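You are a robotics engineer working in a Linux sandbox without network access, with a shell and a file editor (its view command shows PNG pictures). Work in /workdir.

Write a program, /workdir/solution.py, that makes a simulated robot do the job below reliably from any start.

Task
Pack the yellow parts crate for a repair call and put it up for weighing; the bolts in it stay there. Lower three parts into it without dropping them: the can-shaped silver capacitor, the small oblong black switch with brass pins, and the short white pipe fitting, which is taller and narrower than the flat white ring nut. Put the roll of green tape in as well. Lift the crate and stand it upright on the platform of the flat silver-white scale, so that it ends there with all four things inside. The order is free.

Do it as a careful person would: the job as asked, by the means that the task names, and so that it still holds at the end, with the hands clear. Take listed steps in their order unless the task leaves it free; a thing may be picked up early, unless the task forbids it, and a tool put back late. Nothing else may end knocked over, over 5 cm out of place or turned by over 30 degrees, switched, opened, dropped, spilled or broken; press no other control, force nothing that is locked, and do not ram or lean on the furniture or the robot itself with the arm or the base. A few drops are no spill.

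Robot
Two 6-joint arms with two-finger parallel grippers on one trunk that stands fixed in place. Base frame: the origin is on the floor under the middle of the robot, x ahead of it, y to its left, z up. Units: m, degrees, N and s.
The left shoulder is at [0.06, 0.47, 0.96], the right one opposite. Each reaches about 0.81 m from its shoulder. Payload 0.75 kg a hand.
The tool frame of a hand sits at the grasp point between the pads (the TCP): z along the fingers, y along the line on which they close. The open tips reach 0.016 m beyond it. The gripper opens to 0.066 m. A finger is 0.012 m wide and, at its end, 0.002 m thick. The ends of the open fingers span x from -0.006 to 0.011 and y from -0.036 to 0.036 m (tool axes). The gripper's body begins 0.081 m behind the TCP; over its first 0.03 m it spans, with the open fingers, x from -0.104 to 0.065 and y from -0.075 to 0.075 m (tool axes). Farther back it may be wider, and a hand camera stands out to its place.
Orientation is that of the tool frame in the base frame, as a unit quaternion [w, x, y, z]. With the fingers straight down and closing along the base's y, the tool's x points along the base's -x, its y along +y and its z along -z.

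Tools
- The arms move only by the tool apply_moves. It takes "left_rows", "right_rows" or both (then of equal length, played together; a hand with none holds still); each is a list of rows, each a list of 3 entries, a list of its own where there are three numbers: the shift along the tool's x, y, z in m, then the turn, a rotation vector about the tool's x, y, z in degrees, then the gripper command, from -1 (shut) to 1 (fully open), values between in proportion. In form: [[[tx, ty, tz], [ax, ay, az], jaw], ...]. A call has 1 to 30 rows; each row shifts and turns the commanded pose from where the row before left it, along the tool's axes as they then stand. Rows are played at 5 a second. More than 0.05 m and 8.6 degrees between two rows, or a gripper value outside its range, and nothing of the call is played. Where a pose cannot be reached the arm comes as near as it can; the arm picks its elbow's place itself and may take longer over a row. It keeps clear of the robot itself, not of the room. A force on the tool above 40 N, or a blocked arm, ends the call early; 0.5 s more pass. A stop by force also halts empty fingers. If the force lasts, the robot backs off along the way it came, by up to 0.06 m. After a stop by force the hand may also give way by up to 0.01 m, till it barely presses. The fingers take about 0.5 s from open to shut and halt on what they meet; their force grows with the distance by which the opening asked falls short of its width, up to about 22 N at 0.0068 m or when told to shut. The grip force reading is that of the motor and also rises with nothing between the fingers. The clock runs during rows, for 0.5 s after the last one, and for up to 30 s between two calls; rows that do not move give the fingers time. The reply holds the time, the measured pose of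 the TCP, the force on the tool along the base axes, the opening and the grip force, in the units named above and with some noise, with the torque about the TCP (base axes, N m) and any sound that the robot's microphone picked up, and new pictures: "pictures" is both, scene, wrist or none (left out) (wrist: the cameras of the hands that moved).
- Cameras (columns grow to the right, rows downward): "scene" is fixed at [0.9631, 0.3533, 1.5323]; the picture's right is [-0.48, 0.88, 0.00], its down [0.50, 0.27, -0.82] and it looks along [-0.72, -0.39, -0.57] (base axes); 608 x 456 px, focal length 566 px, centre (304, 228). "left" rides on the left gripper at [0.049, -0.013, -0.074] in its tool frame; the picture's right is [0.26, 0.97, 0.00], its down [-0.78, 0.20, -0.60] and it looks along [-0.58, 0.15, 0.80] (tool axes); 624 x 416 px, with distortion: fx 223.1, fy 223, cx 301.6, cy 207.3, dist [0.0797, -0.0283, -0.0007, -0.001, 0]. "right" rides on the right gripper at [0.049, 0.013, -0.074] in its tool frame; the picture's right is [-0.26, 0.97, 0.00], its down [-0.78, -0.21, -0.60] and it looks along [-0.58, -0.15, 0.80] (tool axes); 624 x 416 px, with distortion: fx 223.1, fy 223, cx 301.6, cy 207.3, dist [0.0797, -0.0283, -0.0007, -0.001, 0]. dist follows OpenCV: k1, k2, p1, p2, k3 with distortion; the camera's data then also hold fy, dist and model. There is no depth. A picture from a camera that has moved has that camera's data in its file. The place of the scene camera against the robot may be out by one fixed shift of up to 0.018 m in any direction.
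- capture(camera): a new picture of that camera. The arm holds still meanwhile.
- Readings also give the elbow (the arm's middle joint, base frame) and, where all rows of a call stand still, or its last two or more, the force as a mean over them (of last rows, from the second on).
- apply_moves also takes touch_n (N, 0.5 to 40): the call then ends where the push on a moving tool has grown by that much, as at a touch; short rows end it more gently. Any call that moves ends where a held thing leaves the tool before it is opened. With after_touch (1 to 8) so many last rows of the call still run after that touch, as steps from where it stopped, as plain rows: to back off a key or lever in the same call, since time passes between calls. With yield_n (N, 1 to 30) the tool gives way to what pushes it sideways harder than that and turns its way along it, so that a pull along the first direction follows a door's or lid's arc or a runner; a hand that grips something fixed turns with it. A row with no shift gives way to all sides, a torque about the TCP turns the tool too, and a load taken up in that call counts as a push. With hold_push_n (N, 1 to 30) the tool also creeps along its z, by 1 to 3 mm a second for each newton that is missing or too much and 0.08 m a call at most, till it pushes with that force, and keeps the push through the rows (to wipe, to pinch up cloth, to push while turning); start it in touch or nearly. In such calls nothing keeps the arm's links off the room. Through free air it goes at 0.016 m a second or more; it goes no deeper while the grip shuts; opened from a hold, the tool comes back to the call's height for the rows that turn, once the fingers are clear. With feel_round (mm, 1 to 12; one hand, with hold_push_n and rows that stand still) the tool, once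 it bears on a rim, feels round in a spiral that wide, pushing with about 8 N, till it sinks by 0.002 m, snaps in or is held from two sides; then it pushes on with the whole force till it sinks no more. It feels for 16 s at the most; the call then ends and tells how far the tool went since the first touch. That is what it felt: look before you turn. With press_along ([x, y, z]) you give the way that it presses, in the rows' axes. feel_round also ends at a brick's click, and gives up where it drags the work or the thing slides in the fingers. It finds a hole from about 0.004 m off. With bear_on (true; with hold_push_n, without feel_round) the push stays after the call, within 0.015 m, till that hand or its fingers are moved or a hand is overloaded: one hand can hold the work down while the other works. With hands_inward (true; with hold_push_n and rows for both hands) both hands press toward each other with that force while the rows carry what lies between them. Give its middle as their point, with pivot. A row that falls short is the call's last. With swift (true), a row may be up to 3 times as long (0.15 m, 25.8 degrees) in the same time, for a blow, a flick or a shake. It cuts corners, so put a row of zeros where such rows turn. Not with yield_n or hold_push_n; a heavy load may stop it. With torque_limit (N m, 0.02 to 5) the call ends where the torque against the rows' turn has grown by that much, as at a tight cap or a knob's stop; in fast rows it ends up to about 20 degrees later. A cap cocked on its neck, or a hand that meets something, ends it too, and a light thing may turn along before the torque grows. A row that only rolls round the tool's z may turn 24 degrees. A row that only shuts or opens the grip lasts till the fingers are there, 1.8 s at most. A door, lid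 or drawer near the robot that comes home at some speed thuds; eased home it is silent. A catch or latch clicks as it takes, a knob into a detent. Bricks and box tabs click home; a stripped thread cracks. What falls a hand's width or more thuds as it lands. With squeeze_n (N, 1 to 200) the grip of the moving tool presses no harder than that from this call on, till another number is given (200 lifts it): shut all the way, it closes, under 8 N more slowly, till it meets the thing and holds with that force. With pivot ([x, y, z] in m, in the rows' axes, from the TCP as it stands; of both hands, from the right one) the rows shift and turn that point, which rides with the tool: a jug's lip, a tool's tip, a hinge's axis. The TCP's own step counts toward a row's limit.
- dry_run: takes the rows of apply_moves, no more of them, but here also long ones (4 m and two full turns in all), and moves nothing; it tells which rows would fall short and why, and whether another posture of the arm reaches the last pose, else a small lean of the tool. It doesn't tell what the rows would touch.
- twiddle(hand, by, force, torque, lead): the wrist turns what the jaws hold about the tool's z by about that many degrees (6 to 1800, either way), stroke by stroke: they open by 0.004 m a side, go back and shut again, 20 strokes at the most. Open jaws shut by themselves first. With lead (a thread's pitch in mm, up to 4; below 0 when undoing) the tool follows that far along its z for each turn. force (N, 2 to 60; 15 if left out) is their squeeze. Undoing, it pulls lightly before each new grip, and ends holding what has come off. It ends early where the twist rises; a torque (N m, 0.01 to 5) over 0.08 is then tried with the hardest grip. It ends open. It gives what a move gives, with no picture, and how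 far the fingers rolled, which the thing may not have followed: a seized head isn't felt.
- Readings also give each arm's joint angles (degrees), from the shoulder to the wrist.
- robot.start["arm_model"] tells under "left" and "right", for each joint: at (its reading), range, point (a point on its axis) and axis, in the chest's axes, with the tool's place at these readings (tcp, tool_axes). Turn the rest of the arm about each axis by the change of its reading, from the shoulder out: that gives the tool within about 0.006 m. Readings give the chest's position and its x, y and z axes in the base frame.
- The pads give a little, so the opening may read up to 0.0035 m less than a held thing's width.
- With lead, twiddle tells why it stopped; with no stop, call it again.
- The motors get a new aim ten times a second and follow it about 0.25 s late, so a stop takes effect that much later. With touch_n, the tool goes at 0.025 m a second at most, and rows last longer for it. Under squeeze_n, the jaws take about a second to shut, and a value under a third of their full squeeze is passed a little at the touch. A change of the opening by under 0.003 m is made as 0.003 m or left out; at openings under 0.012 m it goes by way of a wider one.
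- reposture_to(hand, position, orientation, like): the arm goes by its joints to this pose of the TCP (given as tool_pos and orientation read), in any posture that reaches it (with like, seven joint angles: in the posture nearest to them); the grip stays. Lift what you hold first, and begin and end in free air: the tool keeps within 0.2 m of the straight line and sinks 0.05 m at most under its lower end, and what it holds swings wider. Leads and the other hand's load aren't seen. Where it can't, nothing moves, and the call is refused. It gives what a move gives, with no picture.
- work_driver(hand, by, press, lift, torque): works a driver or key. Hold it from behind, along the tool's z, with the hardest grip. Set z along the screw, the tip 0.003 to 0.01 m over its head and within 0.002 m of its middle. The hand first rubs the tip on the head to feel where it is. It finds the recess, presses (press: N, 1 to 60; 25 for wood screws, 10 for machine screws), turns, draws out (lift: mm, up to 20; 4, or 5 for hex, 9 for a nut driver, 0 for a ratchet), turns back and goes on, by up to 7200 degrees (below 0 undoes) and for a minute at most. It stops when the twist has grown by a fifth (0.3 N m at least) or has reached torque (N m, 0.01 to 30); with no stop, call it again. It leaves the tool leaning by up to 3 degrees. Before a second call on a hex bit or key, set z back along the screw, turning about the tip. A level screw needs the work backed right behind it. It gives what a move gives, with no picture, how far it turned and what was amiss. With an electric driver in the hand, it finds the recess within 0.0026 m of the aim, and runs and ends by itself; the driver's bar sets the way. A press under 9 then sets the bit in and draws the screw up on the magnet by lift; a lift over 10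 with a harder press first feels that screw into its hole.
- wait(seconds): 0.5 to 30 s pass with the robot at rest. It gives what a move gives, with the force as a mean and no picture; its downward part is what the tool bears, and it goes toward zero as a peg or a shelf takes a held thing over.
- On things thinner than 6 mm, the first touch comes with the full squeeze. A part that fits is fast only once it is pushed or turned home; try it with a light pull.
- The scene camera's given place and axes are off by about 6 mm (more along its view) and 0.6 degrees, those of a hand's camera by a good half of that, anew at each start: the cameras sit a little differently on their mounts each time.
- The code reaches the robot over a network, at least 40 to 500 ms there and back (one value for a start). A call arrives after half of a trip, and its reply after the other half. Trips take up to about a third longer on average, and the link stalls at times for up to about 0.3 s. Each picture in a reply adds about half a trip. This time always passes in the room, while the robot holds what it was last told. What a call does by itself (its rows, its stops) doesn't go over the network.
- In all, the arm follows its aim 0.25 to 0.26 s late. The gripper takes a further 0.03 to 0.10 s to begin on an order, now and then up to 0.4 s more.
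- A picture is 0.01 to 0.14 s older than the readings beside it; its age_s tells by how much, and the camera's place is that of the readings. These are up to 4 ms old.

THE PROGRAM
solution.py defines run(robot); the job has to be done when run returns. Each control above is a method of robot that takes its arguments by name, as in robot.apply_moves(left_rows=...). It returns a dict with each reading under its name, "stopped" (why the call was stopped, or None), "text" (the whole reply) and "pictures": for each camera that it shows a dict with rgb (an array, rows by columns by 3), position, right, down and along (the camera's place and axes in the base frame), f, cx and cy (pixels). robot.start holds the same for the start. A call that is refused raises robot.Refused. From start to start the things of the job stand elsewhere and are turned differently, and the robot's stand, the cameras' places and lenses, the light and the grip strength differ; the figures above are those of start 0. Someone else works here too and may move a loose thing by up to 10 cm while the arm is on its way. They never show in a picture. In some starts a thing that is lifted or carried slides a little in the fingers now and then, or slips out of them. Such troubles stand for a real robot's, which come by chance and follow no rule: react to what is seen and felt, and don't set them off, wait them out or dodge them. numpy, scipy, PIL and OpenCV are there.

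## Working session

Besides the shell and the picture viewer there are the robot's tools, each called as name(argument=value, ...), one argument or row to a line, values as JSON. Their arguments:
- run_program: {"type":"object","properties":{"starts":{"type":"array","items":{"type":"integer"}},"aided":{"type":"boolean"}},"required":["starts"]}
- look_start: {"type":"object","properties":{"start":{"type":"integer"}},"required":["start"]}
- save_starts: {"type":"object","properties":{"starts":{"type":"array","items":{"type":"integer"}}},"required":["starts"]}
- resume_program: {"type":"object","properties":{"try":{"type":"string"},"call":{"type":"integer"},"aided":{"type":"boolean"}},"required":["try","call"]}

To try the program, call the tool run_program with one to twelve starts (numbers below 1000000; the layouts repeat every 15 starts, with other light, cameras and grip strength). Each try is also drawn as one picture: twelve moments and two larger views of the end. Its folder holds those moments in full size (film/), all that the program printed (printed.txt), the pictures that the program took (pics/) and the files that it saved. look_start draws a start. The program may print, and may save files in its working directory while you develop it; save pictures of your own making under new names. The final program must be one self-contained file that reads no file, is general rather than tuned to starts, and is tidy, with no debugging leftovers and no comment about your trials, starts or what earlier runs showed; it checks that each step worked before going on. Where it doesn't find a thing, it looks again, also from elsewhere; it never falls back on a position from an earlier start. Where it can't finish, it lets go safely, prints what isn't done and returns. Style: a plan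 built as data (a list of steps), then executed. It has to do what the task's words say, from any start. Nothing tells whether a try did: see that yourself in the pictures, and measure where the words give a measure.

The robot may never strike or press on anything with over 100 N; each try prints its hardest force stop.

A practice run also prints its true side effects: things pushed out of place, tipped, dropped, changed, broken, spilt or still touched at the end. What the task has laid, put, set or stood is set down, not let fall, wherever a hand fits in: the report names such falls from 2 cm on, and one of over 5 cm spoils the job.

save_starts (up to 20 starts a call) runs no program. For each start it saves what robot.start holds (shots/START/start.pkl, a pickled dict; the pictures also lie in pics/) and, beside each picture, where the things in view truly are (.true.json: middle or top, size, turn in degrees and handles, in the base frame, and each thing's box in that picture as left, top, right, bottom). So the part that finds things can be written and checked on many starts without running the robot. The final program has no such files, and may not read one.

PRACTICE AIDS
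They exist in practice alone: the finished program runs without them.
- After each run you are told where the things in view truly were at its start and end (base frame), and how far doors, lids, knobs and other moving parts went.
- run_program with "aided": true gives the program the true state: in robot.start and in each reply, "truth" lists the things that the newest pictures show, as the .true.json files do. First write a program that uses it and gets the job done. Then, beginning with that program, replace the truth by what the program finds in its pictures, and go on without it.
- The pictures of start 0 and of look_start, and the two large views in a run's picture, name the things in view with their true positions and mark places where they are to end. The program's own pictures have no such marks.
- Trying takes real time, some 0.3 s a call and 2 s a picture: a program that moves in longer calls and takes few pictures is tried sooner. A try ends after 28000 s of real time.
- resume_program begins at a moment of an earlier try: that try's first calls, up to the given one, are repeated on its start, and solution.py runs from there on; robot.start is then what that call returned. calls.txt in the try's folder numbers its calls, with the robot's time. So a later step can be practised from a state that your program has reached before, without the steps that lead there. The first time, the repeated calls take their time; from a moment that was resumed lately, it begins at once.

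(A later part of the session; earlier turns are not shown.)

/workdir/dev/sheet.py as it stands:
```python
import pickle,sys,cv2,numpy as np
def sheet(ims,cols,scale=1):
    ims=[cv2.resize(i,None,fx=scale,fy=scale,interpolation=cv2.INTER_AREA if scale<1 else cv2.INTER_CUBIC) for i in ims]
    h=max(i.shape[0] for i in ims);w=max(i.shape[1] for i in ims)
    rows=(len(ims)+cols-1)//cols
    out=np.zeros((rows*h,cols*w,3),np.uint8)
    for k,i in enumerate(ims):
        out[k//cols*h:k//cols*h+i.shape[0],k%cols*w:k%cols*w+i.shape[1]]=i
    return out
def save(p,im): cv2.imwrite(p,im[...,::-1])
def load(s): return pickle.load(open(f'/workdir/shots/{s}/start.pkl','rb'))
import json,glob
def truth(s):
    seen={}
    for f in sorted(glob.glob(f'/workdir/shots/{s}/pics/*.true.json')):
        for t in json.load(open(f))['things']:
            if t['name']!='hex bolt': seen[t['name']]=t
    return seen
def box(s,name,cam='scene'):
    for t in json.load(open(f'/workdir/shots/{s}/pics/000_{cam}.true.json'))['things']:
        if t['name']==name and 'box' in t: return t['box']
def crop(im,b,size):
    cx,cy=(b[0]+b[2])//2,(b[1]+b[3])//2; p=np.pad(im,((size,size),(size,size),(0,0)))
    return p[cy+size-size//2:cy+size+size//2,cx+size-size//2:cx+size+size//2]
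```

```bash
cd /workdir && cat src/40_job.py src/90_run.py dev/trace.py dev/build.sh
```

```text
# ---------------------------------------------------------------------------------------------
# The job
# ---------------------------------------------------------------------------------------------

BENCH_AREA = (0.18, 0.7, -0.52, 0.52)
LOOKOUTS = [(0.56, 0.2), (0.56, -0.24), (0.36, 0.24), (0.36, -0.24), (0.42, 0.42), (0.42, -0.42), (0.52, 0.0)]
SCENE_DOUBT, HAND_DOUBT = (0.015, 0.015, 0.015, 0.6, 0.6, 0.6), (0.005, 0.005, 0.006, 3, 3, 3)   # at the start
PINCH_OPENING = 0.03
PLATFORM = frame((0, 0.048, SCALE.size[2]))   # standing here, the crate keeps off the scale's button


def around(pose, radius):
    return pose[0, 3] - radius, pose[0, 3] + radius, pose[1, 3] - radius, pose[1, 3] + radius


def apart(one, other):
    return np.linalg.norm(one[:3, 3] - other[:3, 3])


def tilt_of(pose):
    return np.degrees(np.arccos(min(pose[2, 2], 1)))


def best_of(matches, support=0.55, visible=0.5):
    return max((match for match in matches if match.good(support, visible)), key=lambda match: match.quality, default=None)


def best_match(view, shapes, area, levels=(BENCH_Z,), support=0.55, visible=0.5, looseness=LEVEL):
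    """The best good match of one of the shapes in the area, or None."""
    return best_of([match for shape in shapes for z in levels for match in view.search(shape, area, z, looseness)],
                   support, visible)


class Job:
    """What is known of the bench, and the skills that the plan is made of."""

    def __init__(self, robot):
        self.body = Body(robot)
        self.crate = Packing()
        self.scale = None
        self.loose = {}        # Matches of the things that lie outside the crate
        self.taken = None      # the name of the thing in hand, and the pose it was taken from
        self.carrying = False  # whether the hands hold the crate

    # ----- Moving among the things -----

    def fixtures(self):
        blocks = [Block(standing(0.5, 0, z=0), (1, 1, BENCH_Z - 0.015))]
        if self.scale is not None:
            blocks.append(SCALE.block(self.scale))
        return blocks + (self.crate.walls() if self.crate.pose is not None else [])

    def things(self, but=None):
        return [thing.shape.block(thing.pose) for name, thing in self.loose.items() if name != but] + self.crate.contents()

    def climb(self, arm, pose, points):
        """The way up from a pose.  Things that the hand straddles there are left straight behind."""
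        others = [block for block in self.things() if block.distance(carry(pose, points)).min() > 0.003]
        return way_out(arm, pose, points, self.fixtures() + others)

    def descent(self, arm, goal, points):
        return np.array(self.climb(arm, goal, points)[::-1] + [goal])

    def rise(self, arm):
        self.body.follow({arm: self.climb(arm, arm.pose, arm.points())}, 0.014)

    def cross(self, arm, goal):
        self.rise(arm)
        self.body.follow({arm: way_across(arm, arm.pose, goal, arm.points())})

    def park(self, but=None):
        for arm in self.body.arms:
            if arm is not but and apart(arm.pose, arm.rest) > 0.05:
                self.cross(arm, arm.rest)

    def travel(self, arm, goal):
        """Go over everything to a pose at the safe height, with the other arm out of the way."""
        self.park(but=arm)
        self.cross(arm, goal)

    # ----- Looking -----

    def screened(self, view):
        """The view with the crate's walls as blinds."""
        view.blinds = [(Solid(box((-x, x), (-y, y), (0, z)), spacing=1), wall.pose)
                       for wall in self.crate.walls() for x, y, z in [wall.size]]
        return view

    def look(self, arm):
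        """A picture of the hand's camera.  What the hand holds is measured anew, and then left out."""
        view = self.body.look(arm)
        if arm.load:
            doubt, view.doubt = view.doubt, FIXED
            match = view.fit(arm.load.shape, arm.pose @ arm.load.pose, HELD, WIDELY)
            trace('held', match, arm.pose @ arm.load.pose, view)
            if match.support > 0.45:
                arm.load = replace(match, pose=inverse(arm.pose) @ match.pose)
            view.doubt = doubt
            view.cover([arm.load.shape.hull], arm.pose @ arm.load.pose, 5)
        return view

    def look_at(self, point, arm=None):
        arm = arm or min(self.body.arms, key=lambda arm: np.linalg.norm(point - arm.shoulder))
        self.travel(arm, vantage(arm, point))
        return self.look(arm)

    def look_into_crate(self, arm):
        return self.look_at(self.crate.pose[:3, 3] - [0.03, 0, 0], arm)

    def views_of_bench(self, scene_doubt=FIXED):
        """Pictures from more and more places."""
        self.park()
        yield self.body.overlook(scene_doubt)
        for x, y in LOOKOUTS:
            yield self.look_at(np.array([x, y, BENCH_Z]))

    def sight_crate(self, view, looseness=RESTING):
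        """Bring the crate's pose and the camera's error up to date.  Tells how far the crate seems to have moved."""
        match = view.fit(CRATE, self.crate.pose, looseness, WIDELY[1:])
        trace('crate', match, self.crate.pose, view)
        if not match.good(0.7, 0.12):
            found = view.search(CRATE, around(self.crate.pose, 0.13), self.crate.pose[2, 3])
            match = best_of([match] + [other for other in found if other.pose[:2, 0] @ self.crate.pose[:2, 0] > 0], 0.55, 0.12)
            trace('crate2', match, self.crate.pose, view)
        if not match:
            raise Trouble("the crate is not where it was")
        moved = CRATE.shift_between(match.pose, self.crate.pose)
        view.correct(match.correction)
        self.crate.pose = match.pose
        self.screened(view)
        return moved

    def find_crate(self):
        """Find the crate, and learn from it how far each camera is off."""
        matches = (best_match(view, [CRATE], BENCH_AREA, visible=0.4) for view in self.views_of_bench(SCENE_DOUBT))
        match = next(filter(None, matches), None)
        if not match:
            raise Trouble("the crate is not to be seen")
        self.crate.pose = match.pose
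        for arm, looseness in zip(self.body.arms, (LEVEL, RESTING)):
            view = self.look_into_crate(arm)
            view.doubt = np.array(HAND_DOUBT)
            match = best_of(view.fit(CRATE, self.crate.pose @ turn, looseness, (40, *WIDELY))
                            for turn in (np.eye(4), HALF_TURN))
            trace('first', match, self.crate.pose, view)
            if not match:
                raise Trouble(f"the {arm.name} hand does not see the crate")
            view.correct(match.correction)
            self.crate.pose = match.pose
            self.crate.note_floor(self.screened(view))

    def overview(self):
        """A scene picture that is tied to the crate as the hands have seen it."""
        self.park()
        view = self.body.overlook(SCENE_DOUBT)
        self.sight_crate(view, FIXED)
        view.doubt = FIXED
        return view

    def survey(self):
        """Note where the things seem to be, to go there and to keep clear of them."""
        view = self.overview()
        scale = best_match(view, [SCALE], BENCH_AREA, visible=0.4)
        trace('scale', scale, None, view)
        self.scale = scale and scale.pose
        for name, shapes in SHAPES.items():
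            match = best_match(view, shapes[:1], BENCH_AREA, support=0.38)
            trace(name, match, None, view)
            if match:
                self.loose[name] = match

    def spot(self, view, name, pose, radius):
        """The thing, if it lies outside the crate within the radius of the pose."""
        levels = [BENCH_Z]
        if self.scale is not None and SCALE.block(self.scale).gaps(pose[:3, 3])[0] < radius:
            levels.append(BENCH_Z + SCALE.size[2])
        for shapes in (SHAPES[name][:1], SHAPES[name]):
            match = best_match(self.screened(view), shapes, around(pose, radius), levels)
            if match and not self.crate.spans(match.pose):
                trace(name, match, pose, view)
                return match
        trace(name, None, pose, view)
        return None

    def seen_inside(self, name):
        """Look into the crate for the thing, from either side, and note how it lies."""
        expected = self.crate.things.pop(name, None)
        for arm in sorted(self.body.arms, key=lambda arm: -apart(arm.pose, arm.rest)):
            view = self.look_into_crate(arm)
            self.sight_crate(view)
            self.crate.note_floor(view)
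            levels = self.crate.pose[2, 3] + np.array([BOLTS_Z, BOLTS_Z + 0.022])
            match = ((expected and best_of([view.fit(expected.shape, self.crate.pose @ expected.pose, TUMBLED, WIDELY[2:])],
                                           visible=0.35))
                     or best_match(view, SHAPES[name], around(self.crate.pose, 0.1), levels, 0.55, 0.35, TUMBLED))
            trace('inside', match, expected and self.crate.pose @ expected.pose, view)
            if match and self.crate.spans(match.pose):
                self.crate.things[name] = replace(match, pose=inverse(self.crate.pose) @ match.pose)
                return True
        return False

    def guesses(self, name):
        """Poses near which the thing may be, the likeliest first."""
        if name in self.loose:
            yield self.loose.pop(name).pose
        for count, view in enumerate(self.views_of_bench()):
            for shapes in (SHAPES[name][:1], SHAPES[name][1:]):
                match = best_match(self.screened(view), shapes, BENCH_AREA, support=0.45)
                trace('guess', match, None, view)
                if match:
                    yield match.pose
            if count == 0:
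                yield self.crate.pose

    def locate(self, name):
        """Find the thing, outside the crate or in it, and see it from close by.  Its neighbours are looked over too."""
        for guess in self.guesses(name):
            if self.crate.spans(guess):
                if self.seen_inside(name):
                    return
                continue
            view = self.look_at(guess[:3, 3])
            match = self.spot(view, name, guess, 0.03) or self.spot(view, name, guess, 0.13)
            if match:
                view.correct(match.correction)
                for other, thing in self.loose.items():
                    if apart(thing.pose, match.pose) < 0.2:
                        self.loose[other] = self.spot(view, other, thing.pose, 0.03) or thing
                self.loose[name] = match
                return
        raise Trouble(f"the {name} is not to be seen")

    # ----- Packing -----

    def choose_grasp(self, name, place):
        """The arm, the grip and the thing's pose in the hand that serve best for both taking it and putting it in."""
        thing, blocks = self.loose[name], self.fixtures() + self.things(but=name)
        grasps = [(*grasp_for(arm, thing, grip, forward, blocks), arm, grip)
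                  for arm in self.body.arms for grip in thing.shape.grips for forward in (10, 0, 20, 32, 45)]
        best, least = None, 2 * HOPELESS
        for pose, cost, arm, grip in sorted(grasps, key=lambda grasp: round(grasp[1] / 3)):
            if cost < min(HOPELESS, least - 4):
                load = replace(thing, pose=inverse(pose) @ thing.pose)
                cost += self.crate.place_for(arm, load, grip.release, place)[1]
                if cost < least:
                    best, least = (arm, grip, load), cost
        if not best:
            raise Trouble(f"no hand gets at the {name}")
        print('grasp', name, best[0].name, round(least, 1))
        return best

    def aim(self, arm, name, load):
        """Line the hand up with the thing by its own camera.  Gives the tool pose of the grasp."""
        for _ in range(3):
            view, seen = self.look(arm), self.loose[name]
            match = best_match(self.screened(view), [seen.shape], around(seen.pose, 0.02), [seen.pose[2, 3]], 0.45)
            trace('aim', match, seen.pose, view)
            if not match:
                break
            view.correct(match.correction)
            self.loose[name] = replace(match, pose=match.shape.turned_like(match.pose, seen.pose))
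            grasp = self.loose[name].pose @ inverse(load.pose)
            if apart(grasp @ STAND_OFF, arm.pose) < 0.014:
                return grasp
            self.body.follow({arm: [grasp @ STAND_OFF]}, 0.014)
        raise Trouble(f"the {name} is not where it was")

    def pick(self, name, place):
        arm, grip, load = self.choose_grasp(name, place)
        path = self.descent(arm, self.loose[name].pose @ inverse(load.pose) @ STAND_OFF, hand_points(grip.opening))
        arm.opening, arm.release = grip.opening, grip.release
        self.travel(arm, path[0])
        self.body.follow({arm: path}, 0.02)
        grasp = self.aim(arm, name, load)
        self.body.follow({arm: [between(grasp @ STAND_OFF, grasp, 0.3), grasp]}, 0.01)
        self.body.settle({arm: grasp})
        self.body.grip([arm], 0)
        print('gap', name, arm.gap, (1000 * difference(arm.pose, grasp)[:3]).round(1))
        if not 0.4 * grip.width < arm.gap < grip.width + 0.008:
            raise Trouble(f"the fingers missed the {name}")
        self.taken = name, self.loose.pop(name).pose
        arm.load = replace(load, pose=inverse(arm.pose) @ self.taken[1])
        self.rise(arm)

    def way_to_place(self, arm, place):
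        """The way down to the best place for the arm's load, in the crate's frame."""
        goal, cost = self.crate.place_for(arm, arm.load, arm.release, place)
        print('put', round(cost, 1), (1000 * (inverse(self.crate.pose) @ goal @ arm.load.pose)[:3, 3]).round())
        if cost > 1.5 * HOPELESS:
            raise Trouble("there is no room in the crate")
        return inverse(self.crate.pose) @ self.descent(arm, goal, arm.points())

    def set_down(self, arm, path):
        """Follow the path down with the load and let go at its end.  Gives the load as it was left."""
        self.body.follow({arm: path}, 0.01)
        miss = difference(arm.pose, path[-1])
        print('down', (1000 * miss[:3]).round(1))
        if np.linalg.norm(miss[:3]) > 0.003:
            self.body.follow({arm: path[-1:]}, 0.01)
        if apart(arm.pose, path[-1]) > 0.016:
            raise Trouble("something is in the way")
        left, arm.load = replace(arm.load, pose=arm.pose @ arm.load.pose), None
        self.body.grip([arm], arm.release)
        return left

    def put(self, arm, name, place):
        for _ in range(4):
            path, held = self.way_to_place(arm, place), arm.load.pose
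            self.travel(arm, self.crate.pose @ path[0])
            if self.sight_crate(self.look(arm)) < 0.012 and arm.load.shape.shift_between(held, arm.load.pose) < 0.004:
                self.crate.take_in(name, self.set_down(arm, self.crate.pose @ path))
                self.rise(arm)
                return
        raise Trouble("things keep shifting")

    def holder(self):
        return next((arm for arm in self.body.arms if arm.load), None)

    def pack(self, name, place):
        """Lower the thing into the crate, near the place (ahead of its middle and to the left) if that can be."""
        if not self.holder():
            self.locate(name)
            if name in self.crate.things:
                return
            self.pick(name, place)
        self.put(self.holder(), name, place)
        if not self.seen_inside(name):
            raise Trouble(f"the {name} is not to be seen in the crate")

    # ----- Weighing -----

    def find_scale(self):
        self.sight_crate(self.look_into_crate(self.body.arms[0]))
        for view in chain([self.overview()], self.views_of_bench()):
            match = best_match(self.screened(view), [SCALE], BENCH_AREA, visible=0.4)
            trace('scale', match, self.scale, view)
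            if match:
                self.scale = match.pose
                return
        raise Trouble("the scale is not to be seen")

    def on_platform(self):
        """The pose in which the crate is to end."""
        return CRATE.turned_like(self.scale @ PLATFORM, self.crate.pose)

    def take_crate(self):
        """Pinch the crate's near wall with both hands."""
        paths = {}
        for arm in self.body.arms:
            grasp, cost = pinch_for(arm, self.crate, self.on_platform(), self.things())
            print('pinch', arm.name, round(cost, 1), (inverse(self.crate.pose) @ grasp)[:3, 3], round(tilt_of(grasp @ frame(rotation=POINTING_DOWN))))
            if cost > 2 * HOPELESS:
                raise Trouble(f"the {arm.name} hand does not get at the crate")
            paths[arm] = inverse(self.crate.pose) @ self.descent(arm, grasp, hand_points(PINCH_OPENING))
            arm.opening = arm.release = PINCH_OPENING
            self.cross(arm, self.crate.pose @ paths[arm][0])
        moved = self.sight_crate(self.body.overlook())
        for arm in self.body.arms:
            moved += self.sight_crate(self.body.look(arm, (0.005, 0.005, 0.004, 0.7, 0.7, 0.7)), FIXED)
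        if moved > 0.015:
            raise Trouble("the crate has been moved")
        for arm, path in paths.items():
            self.body.follow({arm: self.crate.pose @ path}, 0.01)
        self.body.settle({arm: self.crate.pose @ path[-1] for arm, path in paths.items()})
        self.body.grip(self.body.arms, 0)
        print('gaps', [arm.gap for arm in self.body.arms])
        self.carrying = True

    def bring_crate(self, goal, tolerance):
        """Move the crate with both hands till the scene camera sees it at the goal."""
        for _ in range(4):
            start, holds = self.crate.pose, {arm: inverse(self.crate.pose) @ arm.pose for arm in self.body.arms}
            self.body.follow({arm: [between(start, goal, k / 4) @ hold for k in (1, 2, 3, 4)] for arm, hold in holds.items()}, 0.008)
            print('hands', [(difference(arm.pose, goal @ hold) * [1e3, 1e3, 1e3, 1, 1, 1]).round(1) for arm, hold in holds.items()], [arm.gap for arm in holds])
            self.crate.pose = between(*(arm.pose @ inverse(hold) for arm, hold in holds.items()), 0.5)
            self.sight_crate(self.body.overlook(), TUMBLED)
            print('crate off', (difference(self.crate.pose, goal) * [1e3, 1e3, 1e3, 1, 1, 1]).round(1))
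            if tilt_of(self.crate.pose) > 20:
                break
            if CRATE.shift_between(self.crate.pose, goal) < tolerance:
                return
        raise Trouble("the crate does not follow the hands")

    def leave_crate(self):
        self.carrying = False
        self.body.grip(self.body.arms, PINCH_OPENING)
        for arm in self.body.arms:
            self.rise(arm)

    def weigh(self):
        """Stand the crate on the scale's platform."""
        self.find_scale()
        self.take_crate()
        goal = self.on_platform()
        self.bring_crate(standing(*self.crate.pose[:2, 3], yaw_of(self.crate.pose), goal[2, 3] + 0.03), 0.015)
        self.bring_crate(shifted(goal, (0, 0, 0.025)), 0.006)
        self.bring_crate(goal, 0.006)
        self.leave_crate()
        self.park()
        self.sight_crate(self.body.overlook(), TUMBLED)

    # ----- When something has gone wrong -----

    def recover(self):
        """Get the hands clear.  A thing that is still held stays in the hand."""
        for arm in self.body.arms:
            if arm.load and arm.gap < EMPTY_GAP:
                fallen = arm.pose @ arm.load.pose
                self.loose[self.taken[0]], arm.load = replace(arm.load, pose=standing(*fallen[:2, 3])), None
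            if not arm.load and arm.opening == 0:
                self.body.grip([arm], arm.release)
            self.rise(arm)


# ---------------------------------------------------------------------------------------------
# The plan
# ---------------------------------------------------------------------------------------------

@dataclass
class Step:
    words: str
    skill: object
    arguments: tuple = ()


PLAN = [Step("find the crate", Job.find_crate),
        Step("look over the bench", Job.survey),
        Step("put the switch into the crate", Job.pack, ("switch", (0.02, 0.02))),
        Step("put the tape into the crate", Job.pack, ("tape", (0.03, -0.04))),
        Step("put the capacitor into the crate", Job.pack, ("capacitor", (0.03, 0.085))),
        Step("put the fitting into the crate", Job.pack, ("fitting", (-0.03, -0.075))),
        Step("stand the crate on the scale", Job.weigh)]


def run(robot):
    job = Job(robot)
    for step in PLAN:
        print('STEP', step.words)
        for attempt in range(3):
            try:
                step.skill(job, *step.arguments)
                break
            except Trouble as trouble:
                print('TROUBLE', trouble)
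                if job.carrying:
                    return
                job.recover()


import pickle
_count = [0]
def trace(tag, match, expected, view):
    _count[0] += 1
    if match is None:
        print(f'{_count[0]:3d} {tag} none'); P = None
    else:
        d = difference(match.pose, expected) * [1e3, 1e3, 1e3, 1, 1, 1] if expected is not None else np.zeros(0)
        print(f'{_count[0]:3d} {tag} {match.support:.2f}/{match.visible:.2f}/{int(match.marked)}', match.pose[:3, 3].round(4), round(yaw_of(match.pose)),
              'd', d.round(1), 'c', (match.correction * [1e3, 1e3, 1e3, 1, 1, 1]).round(1), 'e', (view.error * [1e3, 1e3, 1e3, 1, 1, 1]).round(1))
        P = frame(view.pivot) @ inverse(nudged(frame(view.pivot), match.correction)) @ match.pose
    im = (view.rgb * (0.6 + 0.4 * view.clear[..., None])).clip(0, 255).astype(np.uint8)
    if P is not None:
        for u in view.pixels(match.shape.seen_from(view.eye_in(P))[0], P).round().astype(int):
            if 0 <= u[0] < im.shape[1] and 0 <= u[1] < im.shape[0]: im[u[1], u[0]] = (255, 0, 0)
    cv2.putText(im, f'{_count[0]} {tag}', (4, 18), 0, 0.6, (0, 255, 255), 2)
    cv2.imwrite(f't{_count[0]:03d}.jpg', im[..., ::-1], [cv2.IMWRITE_JPEG_QUALITY, 92])
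np.set_printoptions(precision=4, suppress=True, linewidth=200)
cd /workdir; cat src/*.py dev/trace.py > solution.py; python3 -c "import ast;ast.parse(open('solution.py').read())"
```

```bash
cd /workdir && cut -c1-170 runs/009_start0/printed.txt; ls runs/009_start0 | head -100 | tr '\n' ' '
```

```text
STEP find the crate
  1 first 0.99/0.72/1 [ 0.3721 -0.0101  0.86  ] -1 d [ 5.2 -4.2  0.   0.   0.  -1.1] c [-0.3  0.3  2.9  0.2  1.2  0. ] e [0. 0. 0. 0. 0. 0.]
  2 first 0.90/0.52/1 [ 0.3707 -0.0071  0.86  ] -1 d [-1.4  3.   0.   0.   0.  -0.3] c [ 1.  -2.1 -3.6  0.2 -1.1 -0.1] e [0. 0. 0. 0. 0. 0.]
STEP look over the bench
  3 crate 0.96/1.00/1 [ 0.3707 -0.0071  0.86  ] -1 d [0. 0. 0. 0. 0. 0.] c [10.5 -4.4  0.3 -0.7  0.1 -0.8] e [0. 0. 0. 0. 0. 0.]
  4 scale none
  5 tape 1.00/0.83/1 [ 0.4112 -0.1886  0.86  ] -1 d [] c [0. 0. 0. 0. 0. 0.] e [10.5 -4.4  0.3 -0.7  0.1 -0.8]
  6 fitting 0.87/1.00/1 [ 0.4066 -0.3271  0.86  ] -14 d [] c [0. 0. 0. 0. 0. 0.] e [10.5 -4.4  0.3 -0.7  0.1 -0.8]
  7 capacitor 0.71/1.00/1 [0.3795 0.1611 0.86  ] 120 d [] c [0. 0. 0. 0. 0. 0.] e [10.5 -4.4  0.3 -0.7  0.1 -0.8]
  8 switch 0.81/1.00/1 [0.4381 0.2758 0.86  ] -100 d [] c [0. 0. 0. 0. 0. 0.] e [10.5 -4.4  0.3 -0.7  0.1 -0.8]
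STEP put the switch into the crate
  9 switch 0.82/1.00/1 [0.4384 0.2805 0.86  ] -101 d [ 0.3  4.7  0.   0.   0.  -1. ] c [ 0.1  0.  -0.8 -0.1  0.3 -0. ] e [-0.3  0.3  2.9  0.2  1.2  0. ]
 10 capacitor none
grasp switch left 2.4
 11 aim none
TROUBLE the switch is not where it was
 12 switch none
 13 switch 0.85/1.00/1 [0.4783 0.2406 0.86  ] -99 d [ 39.9 -39.9   0.    0.    0.    2.1] c [ 0.  -0.  -2.2  0.1  0.1 -0. ] e [-0.3  0.3  2.   0.1  1.5  0. ]
 14 capacitor none
grasp switch left 2.4
 15 aim 0.83/1.00/1 [0.4737 0.2431 0.86  ] -99 d [-4.6  2.5  0.   0.   0.  -0.4] c [ 0.1 -0.   3.8  0.1 -0.1 -0. ] e [-0.2  0.3 -0.1  0.2  1.5  0. ]
gap switch 0.0273 [ 0.2  0.7 -1.2]
put 0.8 [17. 16. 13.]
 16 held 0.60/0.77/1 [0.3762 0.0165 1.0419] 174 d [ 0.1 -0.   1.   1.5  1.4 -0.1] c [0. 0. 0. 0. 0. 0.] e [-0.2  0.3  3.7  0.3  1.4 -0. ]
 17 crate 0.94/0.34/1 [ 0.3719 -0.0079  0.86  ] -1 d [ 1.2 -0.8  0.   0.   0.  -0. ] c [-0.3  0.2 -2.6 -0.1  0.1 -0. ] e [-0.2  0.3  3.7  0.3  1.4 -0. ]
down [-1.1  0.1 -3.7]
 18 crate 0.79/0.66/1 [ 0.3726 -0.0086  0.86  ] -1 d [ 0.7 -0.7  0.   0.   0.   0.6] c [-0.2  0.2  2.1  0.2 -0.4 -0. ] e [-0.5  0.5  1.   0.3  1.4 -0. ]
 19 inside 0.73/1.00/1 [0.4009 0.0058 0.8661] 179 d [ 8.8 -3.2 -5.   1.3 -1.3  0.3] c [-0.8  0.3  0.7  0.   0.1 -0. ] e [-0.7  0.6  3.2  0.5  1.1 -0. ]
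STEP put the tape into the crate
 20 tape 1.00/1.00/1 [ 0.4126 -0.184   0.86  ] 0 d [1.4 4.6 0.  0.  0.  0.7] c [ 0.  -0.  -1.4  0.1  0.5  0. ] e [ 1.  -2.1 -3.6  0.2 -1.1 -0.1]
 21 fitting 0.98/1.00/1 [ 0.4065 -0.3211  0.86  ] 0 d [-0.2  6.   0.   0.   0.  14. ] c [ 0.   0.   0.4 -0.1  0.1  0. ] e [ 1.  -2.1 -5.   0.3 -0.6 -0.1]
grasp tape right 1.1
 22 aim 0.95/0.87/1 [ 0.4118 -0.1852  0.86  ] 3 d [-0.8 -1.2  0.   0.   0.   3.1] c [-0.  -0.   1.9 -0.2  0.6 -0. ] e [ 1.  -2.1 -5.   0.3 -0.6 -0.1]
gap tape 0.0136 [ 0.2  0.1 -1.6]
put 1.0 [ 30. -40.  14.]
 23 held 0.90/0.59/1 [ 0.3862 -0.0563  1.0285] 2 d [-6.4 -0.   0.8  1.8 -0.9  2.3] c [0. 0. 0. 0. 0. 0.] e [ 1.  -2.2 -3.1  0.1 -0.  -0.1]
 24 crate 1.00/0.21/1 [ 0.3715 -0.0062  0.86  ] -1 d [-1.1  2.5  0.   0.   0.  -0.6] c [ 0.3 -0.6  0.5 -0.1 -0.1  0. ] e [ 1.  -2.2 -3.1  0.1 -0.  -0.1]
put 0.3 [ 29. -40.  13.]
 25 held 0.92/0.60/1 [ 0.3941 -0.0567  1.0235] 1 d [ 0.5 -0.4  0.3 -0.   0.1  0.5] c [0. 0. 0. 0. 0. 0.] e [ 1.3 -2.8 -2.7 -0.  -0.1 -0.1]
 26 crate 1.00/0.24/1 [ 0.3716 -0.006   0.86  ] -1 d [0.1 0.2 0.  0.  0.  0. ] c [-0.  -0.1  0.4 -0.   0.1  0. ] e [ 1.3 -2.8 -2.7 -0.  -0.1 -0.1]
down [1.9 0.9 7.2]
 27 crate 0.73/0.51/1 [ 0.3703 -0.0079  0.86  ] -1 d [-1.2 -2.   0.   0.   0.   0.6] c [ 0.3  0.5 -0.6 -0.  -0.7 -0. ] e [ 1.3 -2.8 -2.3 -0.  -0.  -0.1]
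 28 inside 0.89/0.89/1 [ 0.404  -0.0452  0.868 ] 2 d [ 3.2  3.2 -5.   4.3  6.   2.4] c [-0.3 -0.3  0.7 -0.1 -0.  -0. ] e [ 1.6 -2.3 -2.9 -0.1 -0.7 -0.1]
STEP put the capacitor into the crate
 29 capacitor 0.78/1.00/1 [0.3769 0.1625 0.86  ] 119 d [-2.6  1.4  0.   0.   0.  -1.5] c [ 0.1  0.  -3.  -0.7  1.4  0. ] e [-0.7  0.6  3.2  0.5  1.1 -0. ]
grasp capacitor left 7.0
 30 aim 0.73/1.00/1 [0.3754 0.1632 0.86  ] 122 d [-1.5  0.7  0.   0.   0.   3.8] c [-0.   0.  -1.4  1.   0.6 -0. ] e [-0.6  0.7  0.2 -0.2  2.5 -0. ]
gap capacitor 0.0381 [ 0.7 -1.7 -1.6]
put 5.1 [ 5. 85.  4.]
 31 held 0.58/0.80/1 [0.3866 0.0388 1.0358] -95 d [ 1.4 -0.2 -1.8  1.6  0.8  4.7] c [0. 0. 0. 0. 0. 0.] e [-0.6  0.7 -1.3  0.8  3.1 -0. ]
 32 crate 0.89/0.28/1 [ 0.3641 -0.0136  0.86  ] -2 d [-6.3 -5.7  0.   0.   0.  -1. ] c [ 1.6  1.4  6.5 -0.3 -0.3  0.2] e [-0.6  0.7 -1.3  0.8  3.1 -0. ]
put 6.8 [ 6. 82.  4.]
 33 held 0.63/0.80/1 [0.3797 0.0408 1.0414] -88 d [-0.5 -0.2  1.6  0.6  0.5  0.5] c [0. 0. 0. 0. 0. 0.] e [0.9 2.1 5.2 0.5 2.8 0.1]
 34 crate 1.00/0.29/1 [ 0.3638 -0.0054  0.86  ] -2 d [-0.2  8.2  0.   0.   0.  -0.1] c [ 0.1 -2.   0.2 -0.3  0.1  0. ] e [0.9 2.1 5.2 0.5 2.8 0.1]
down [-2.  -0.7  6.5]
 35 crate 0.69/0.69/1 [ 0.3702 -0.0074  0.86  ] -1 d [ 6.4 -2.   0.   0.   0.   0.8] c [-1.6  0.5  0.3  0.4 -0.1 -0.1] e [1.  0.1 5.4 0.2 2.9 0.1]
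 36 crate2 0.75/0.69/1 [ 0.3732 -0.0084  0.86  ] -1 d [ 9.3 -3.   0.   0.   0.   1.1] c [-0.  -0.  -0.1  0.1 -0.6  0. ] e [1.  0.1 5.4 0.2 2.9 0.1]
 37 inside 0.59/0.55/1 [ 0.3498 -0.081   0.8857] -3 d [ -30.1 -154.    14.3   -0.7    4.1   83. ] c [-0.7  0.5  1.3 -0.   0.1 -0. ] e [1.  0.  5.4 0.3 2.3 0.1]
STEP put the fitting into the crate
 38 fitting 0.98/1.00/1 [ 0.4111 -0.3224  0.86  ] -3 d [ 4.7 -1.3  0.   0.   0.  -3.1] c [ 0.   0.  -0.6 -0.1  0.   0. ] e [ 1.6 -2.3 -2.9 -0.1 -0.7 -0.1]
grasp fitting right 18.4
 39 aim 1.00/0.81/1 [ 0.4108 -0.3224  0.86  ] 0 d [-0.3  0.   0.   0.   0.   2.9] c [ 0.   0.  -0.3 -0.1  0.3 -0. ] e [ 1.6 -2.3 -3.5 -0.1 -0.7 -0.1]
gap fitting 0.0101 [-0.9  1.5 -1.7]
put 18.4 [-2.  8. 32.]
 40 held 0.68/0.50/1 [0.3718 0.0037 1.0348] 4 d [-5.2  1.  -1.8  0.7 -0.7  0.1] c [0. 0. 0. 0. 0. 0.] e [ 1.6 -2.3 -3.8 -0.3 -0.4 -0.1]
 41 crate 0.73/0.24/1 [ 0.368  -0.0079  0.86  ] 0 d [-5.1  0.5  0.   0.   0.   0.8] c [ 1.3 -0.1  1.9 -0.5 -0.8 -0.1] e [ 1.6 -2.3 -3.8 -0.3 -0.4 -0.1]
put 18.4 [ 1.  7. 32.]
 42 held 0.74/0.52/1 [0.3752 0.0026 1.0405] 4 d [-0.9 -0.3 -0.3  0.1  0.1  0. ] c [0. 0. 0. 0. 0. 0.] e [ 2.9 -2.4 -1.8 -0.7 -1.2 -0.2]
 43 crate 0.94/0.24/1 [ 0.3722 -0.0084  0.86  ] -1 d [ 4.2 -0.5  0.   0.   0.  -1.3] c [-1.1  0.1 -1.   0.2  0.3  0.1] e [ 2.9 -2.4 -1.8 -0.7 -1.2 -0.2]
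down [-0.1 -0.5  5.9]
 44 crate 0.76/0.53/1 [ 0.3709 -0.0086  0.86  ] -1 d [-1.3 -0.1  0.   0.   0.   0.6] c [ 0.3  0.   0.   0.3  0.  -0. ] e [ 1.9 -2.3 -2.8 -0.6 -0.9 -0.1]
 45 inside none
 46 crate 0.61/0.72/1 [ 0.3733 -0.0081  0.86  ] 0 d [2.3 0.5 0.  0.  0.  0.5] c [-0.6 -0.1 -0.6 -0.1 -0.2 -0. ] e [1.  0.  5.4 0.3 2.3 0.1]
 47 crate2 0.61/0.72/1 [ 0.3733 -0.0081  0.86  ] 0 d [2.3 0.5 0.  0.  0.  0.5] c [-0.6 -0.1 -0.6 -0.1 -0.2 -0. ] e [1.  0.  5.4 0.3 2.3 0.1]
 48 inside none
TROUBLE the fitting is not to be seen in the crate
 49 guess none
 50 guess 0.72/0.60/1 [ 0.3357 -0.0132  0.86  ] -51 d [] c [0. 0. 0. 0. 0. 0.] e [10.5 -4.4  0.3 -0.7  0.1 -0.8]
 51 crate 0.90/0.51/1 [ 0.3721 -0.008   0.86  ] -1 d [-1.1  0.1  0.   0.   0.  -0.9] c [ 0.3 -0.   0.6  0.2  0.3  0.1] e [ 0.4 -0.1  4.7  0.3  2.1  0.1]
 52 inside none
 53 crate 0.88/0.45/1 [ 0.3717 -0.008   0.86  ] -1 d [-0.4  0.   0.   0.   0.   0. ] c [ 0.1 -0.  -0.3  0.1 -0.  -0. ] e [ 2.2 -2.2 -2.8 -0.3 -0.8 -0.1]
 54 inside none
 55 crate 0.72/0.56/1 [ 0.3712 -0.0078  0.86  ] -1 d [-0.5  0.2  0.   0.   0.   0.4] c [ 0.1 -0.1 -0.   0.1  0.1 -0. ] e [ 2.3 -2.2 -3.1 -0.1 -0.9 -0.1]
 56 inside 0.58/0.98/1 [ 0.3473 -0.0101  0.8675] -38 d [] c [ 0.  -0.1  0.8 -0.  -0.  -0. ] e [ 2.4 -2.3 -3.1 -0.  -0.8 -0.2]
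STEP stand the crate on the scale
 57 crate 0.86/0.52/1 [ 0.3719 -0.0076  0.86  ] -1 d [ 0.6  0.2  0.   0.   0.  -0.4] c [-0.2 -0.   0.1  0.1  0.1  0. ] e [ 0.7 -0.1  5.3  0.5  2.4  0.1]
 58 crate 0.96/1.00/1 [ 0.3719 -0.0076  0.86  ] -1 d [0. 0. 0. 0. 0. 0.] c [ 3.6 -1.3 -1.4 -0.   0.2 -0.1] e [10.5 -4.4  0.3 -0.7  0.1 -0.8]
 59 scale none
 60 scale none
 61 scale none
 62 scale 0.97/0.47/1 [ 0.5569 -0.0043  0.86  ] -2 d [] c [ 0.   0.  -0.8  0.   0.2 -0. ] e [ 2.4 -2.3 -3.1 -0.  -0.8 -0.2]
pinch left 1.3 [-0.0728  0.0611  0.1088] 23
pinch right 0.0 [-0.0728 -0.0642  0.1071] 35
 63 crate 0.96/1.00/1 [ 0.3718 -0.0075  0.86  ] -1 d [-0.1  0.   0.   0.   0.   0. ] c [0. 0. 0. 0. 0. 0.] e [14.1 -5.8 -1.  -0.7  0.3 -0.9]
 64 crate 0.85/0.57/1 [ 0.3718 -0.0075  0.86  ] -1 d [0. 0. 0. 0. 0. 0.] c [2.  2.1 3.2 1.1 1.6 0.2] e [ 0.5 -0.2  5.3  0.6  2.5  0.1]
 65 crate 0.76/0.51/1 [ 0.3718 -0.0075  0.86  ] -1 d [0. 0. 0. 0. 0. 0.] c [-0.   4.4  1.7 -0.  -0.7 -0.4] e [ 2.4 -2.3 -3.1 -0.  -0.8 -0.2]
gaps [0.0026, 0.0029]
hands [array([-0.9, -0. , -6.3,  0.8,  0.5,  0.7]), array([ 0.4,  1. , -6.5, -0.4,  0.9, -0.3])] [0.0029, 0.0029]
 66 crate 0.87/1.00/1 [ 0.3672 -0.0063  0.8991] -1 d [-3.6  0.1 -1.  -0.2  2.5 -0.4] c [0. 0. 0. 0. 0. 0.] e [14.1 -5.8 -1.  -0.7  0.3 -0.9]
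crate off [-4.6  1.2 -8.9 -0.   3.2 -0.3]
hands [array([2.2, 1.1, 1. , 0.1, 0.6, 0.1]), array([ 0.8,  0.2,  2.4, -0.1,  0.3,  0.1])] [0.0029, 0.0029]
 67 crate 0.84/0.87/1 [0.556  0.0385 0.9011] -1 d [-2.9 -6.  -2.9 -1.7  1.9  0.4] c [0. 0. 0. 0. 0. 0.] e [14.1 -5.8 -1.  -0.7  0.3 -0.9]
crate off [-2.2 -5.2 -1.9 -1.7  2.4  0.5]
hands [array([ 1.1, -1.1, -7.2,  0.2,  1. , -0.2]), array([ 0. , -1. , -7.6, -0.6,  0.8, -0.5])] [0.0031, 0.0029]
 68 crate 0.85/0.85/1 [0.5563 0.0421 0.8933] -1 d [-0.9  0.3 -0.7  0.2  0.1  0.4] c [0. 0. 0. 0. 0. 0.] e [14.1 -5.8 -1.  -0.7  0.3 -0.9]
crate off [-1.9 -1.6 -9.7 -0.   1.   0.1]
hands [array([-0.2, -0.1,  1.7, -0.2, -0.5,  0.1]), array([ 0.4, -0.2,  1.3, -0.1, -0.4,  0.2])] [0.0031, 0.0029]
 69 crate 0.83/0.87/1 [0.5587 0.0434 0.9054] -1 d [-0.2 -0.1  0.2 -0.3  0.5 -0.1] c [0. 0. 0. 0. 0. 0.] e [14.1 -5.8 -1.  -0.7  0.3 -0.9]
crate off [ 0.6 -0.3  2.4 -0.4  0.1  0. ]
hands [array([-0.4,  1.2,  3.3,  0.1, -0.3,  0.1]), array([-1.3,  0.6,  3.7,  0.3, -0. ,  0. ])] [0.0031, 0.0029]
 70 crate 0.86/0.82/1 [0.5573 0.0443 0.8808] -1 d [-0.3 -0.8 -1.1  0.1 -0.4  0.1] c [0. 0. 0. 0. 0. 0.] e [14.1 -5.8 -1.  -0.7  0.3 -0.9]
crate off [-0.8  0.6  2.8  0.3 -0.5  0.2]
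 71 crate 0.96/0.81/1 [0.555  0.043  0.8746] -1 d [-2.3 -1.3 -6.2 -1.1  1.9  0.2] c [0. 0. 0. 0. 0. 0.] e [14.1 -5.8 -1.  -0.7  0.3 -0.9]
calls.txt film film.png pics printed.txt solution.py t001.jpg t002.jpg t003.jpg t004.jpg t005.jpg t006.jpg t007.jpg t008.jpg t009.jpg t010.jpg t011.jpg t012.jpg t013.jpg t014.jpg t015.jpg t016.jpg t017.jpg t018.jpg t019.jpg t020.jpg t021.jpg t022.jpg t023.jpg t024.jpg t025.jpg t026.jpg t027.jpg t028.jpg t029.jpg t030.jpg t031.jpg t032.jpg t033.jpg t034.jpg t035.jpg t036.jpg t037.jpg t038.jpg t039.jpg t040.jpg t041.jpg t042.jpg t043.jpg t044.jpg t045.jpg t046.jpg t047.jpg t048.jpg t049.jpg t050.jpg t051.jpg t052.jpg t053.jpg t054.jpg t055.jpg t056.jpg t057.jpg t058.jpg t059.jpg t060.jpg t061.jpg t062.jpg t063.jpg t064.jpg t065.jpg t066.jpg t067.jpg t068.jpg t069.jpg t070.jpg t071.jpg 
```

View /workdir/runs/009_start0/film.png

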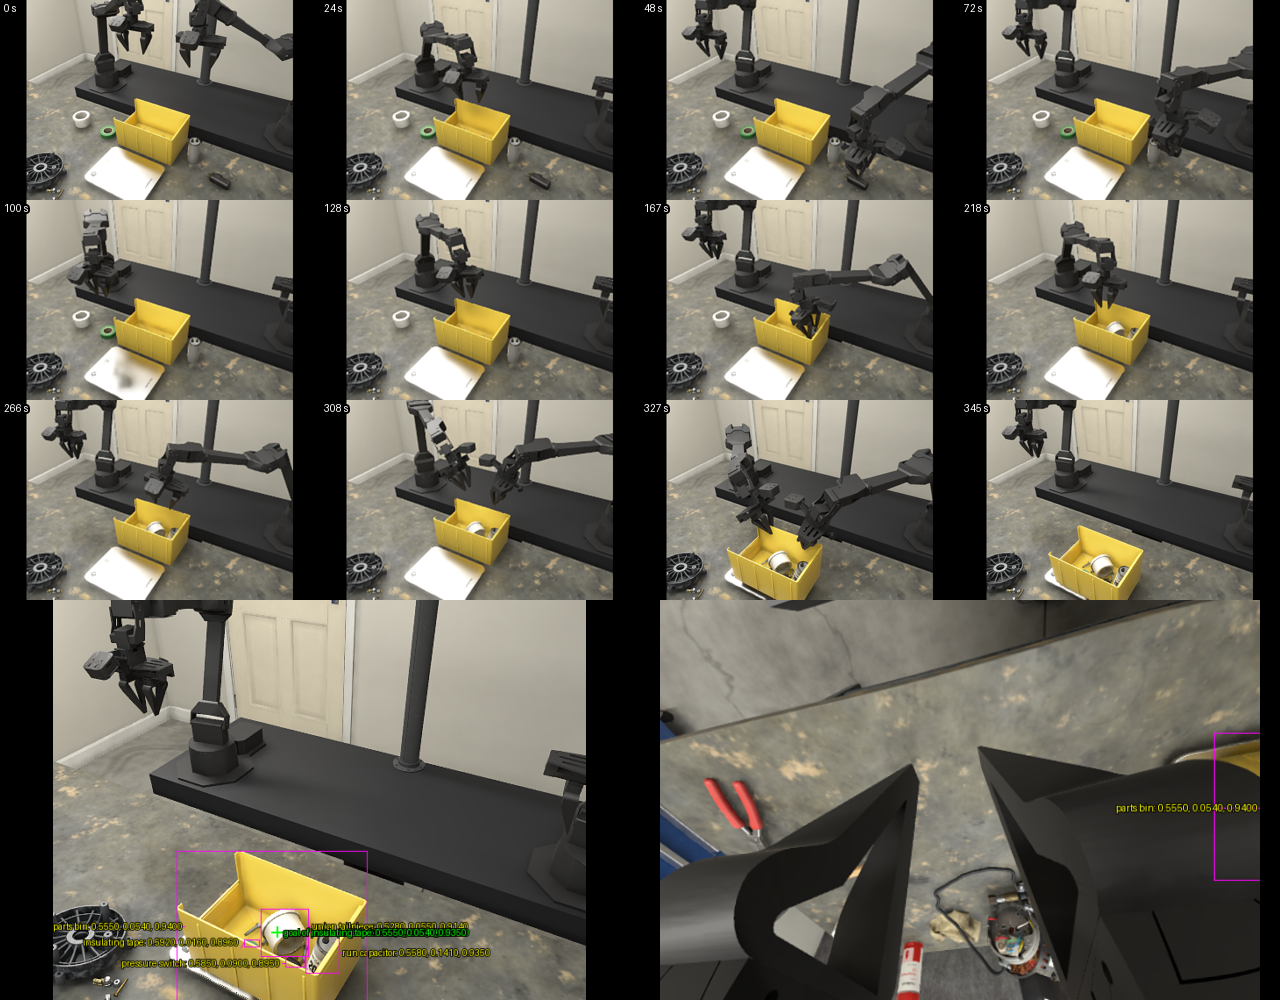

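```bash
cd /workdir && cat dev/tr.py && python3 dev/tr.py 009 19,28,37,45,48,56 2 1
```

```text
import sys,glob,os; sys.path.insert(0,'/workdir/dev')
from sheet import *
d=glob.glob(f'/workdir/runs/{sys.argv[1]}*')[0]
fs=[f for n in sys.argv[2].split(',') for k in (range(int(n.split('-')[0]),int(n.split('-')[-1])+1)) for f in glob.glob(f'{d}/**/t{k:03d}.jpg',recursive=True)]
cols=int(sys.argv[3]) if len(sys.argv)>3 else 3
save('/workdir/dev/a.png',sheet([cv2.imread(f)[...,::-1] for f in fs],cols,float(sys.argv[4]) if len(sys.argv)>4 else 1))
```

View /workdir/dev/a.png

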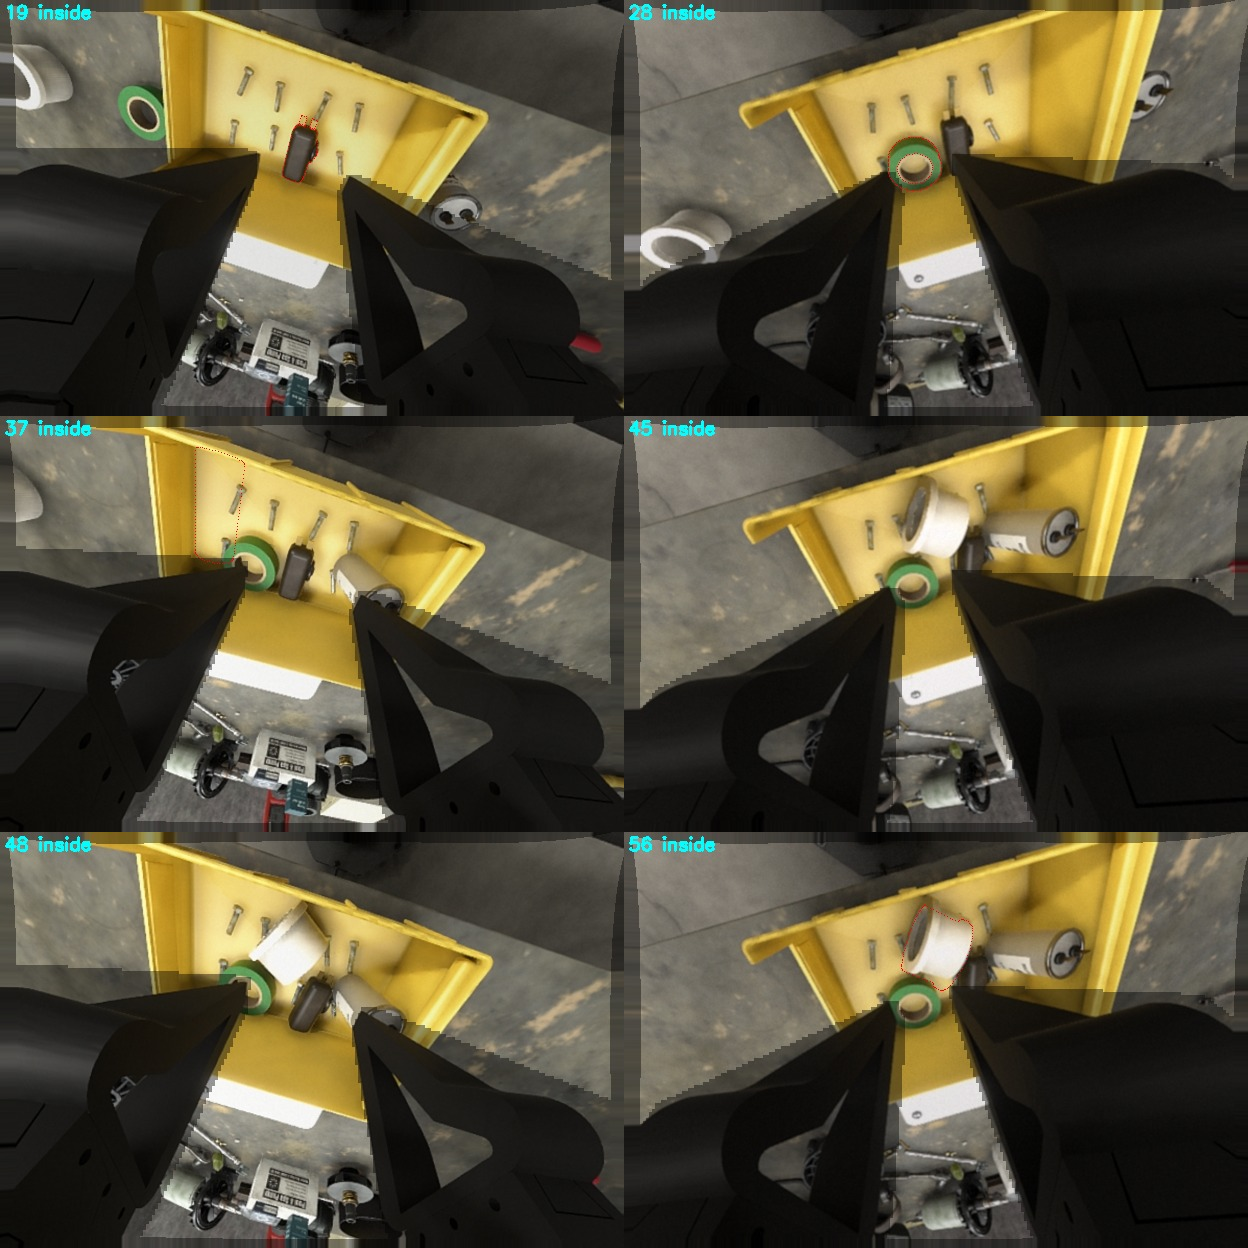

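```bash
cd /workdir && python3 dev/tr.py 009 17,24,32,34,41,43 2 1
```

```text
(no output)
```

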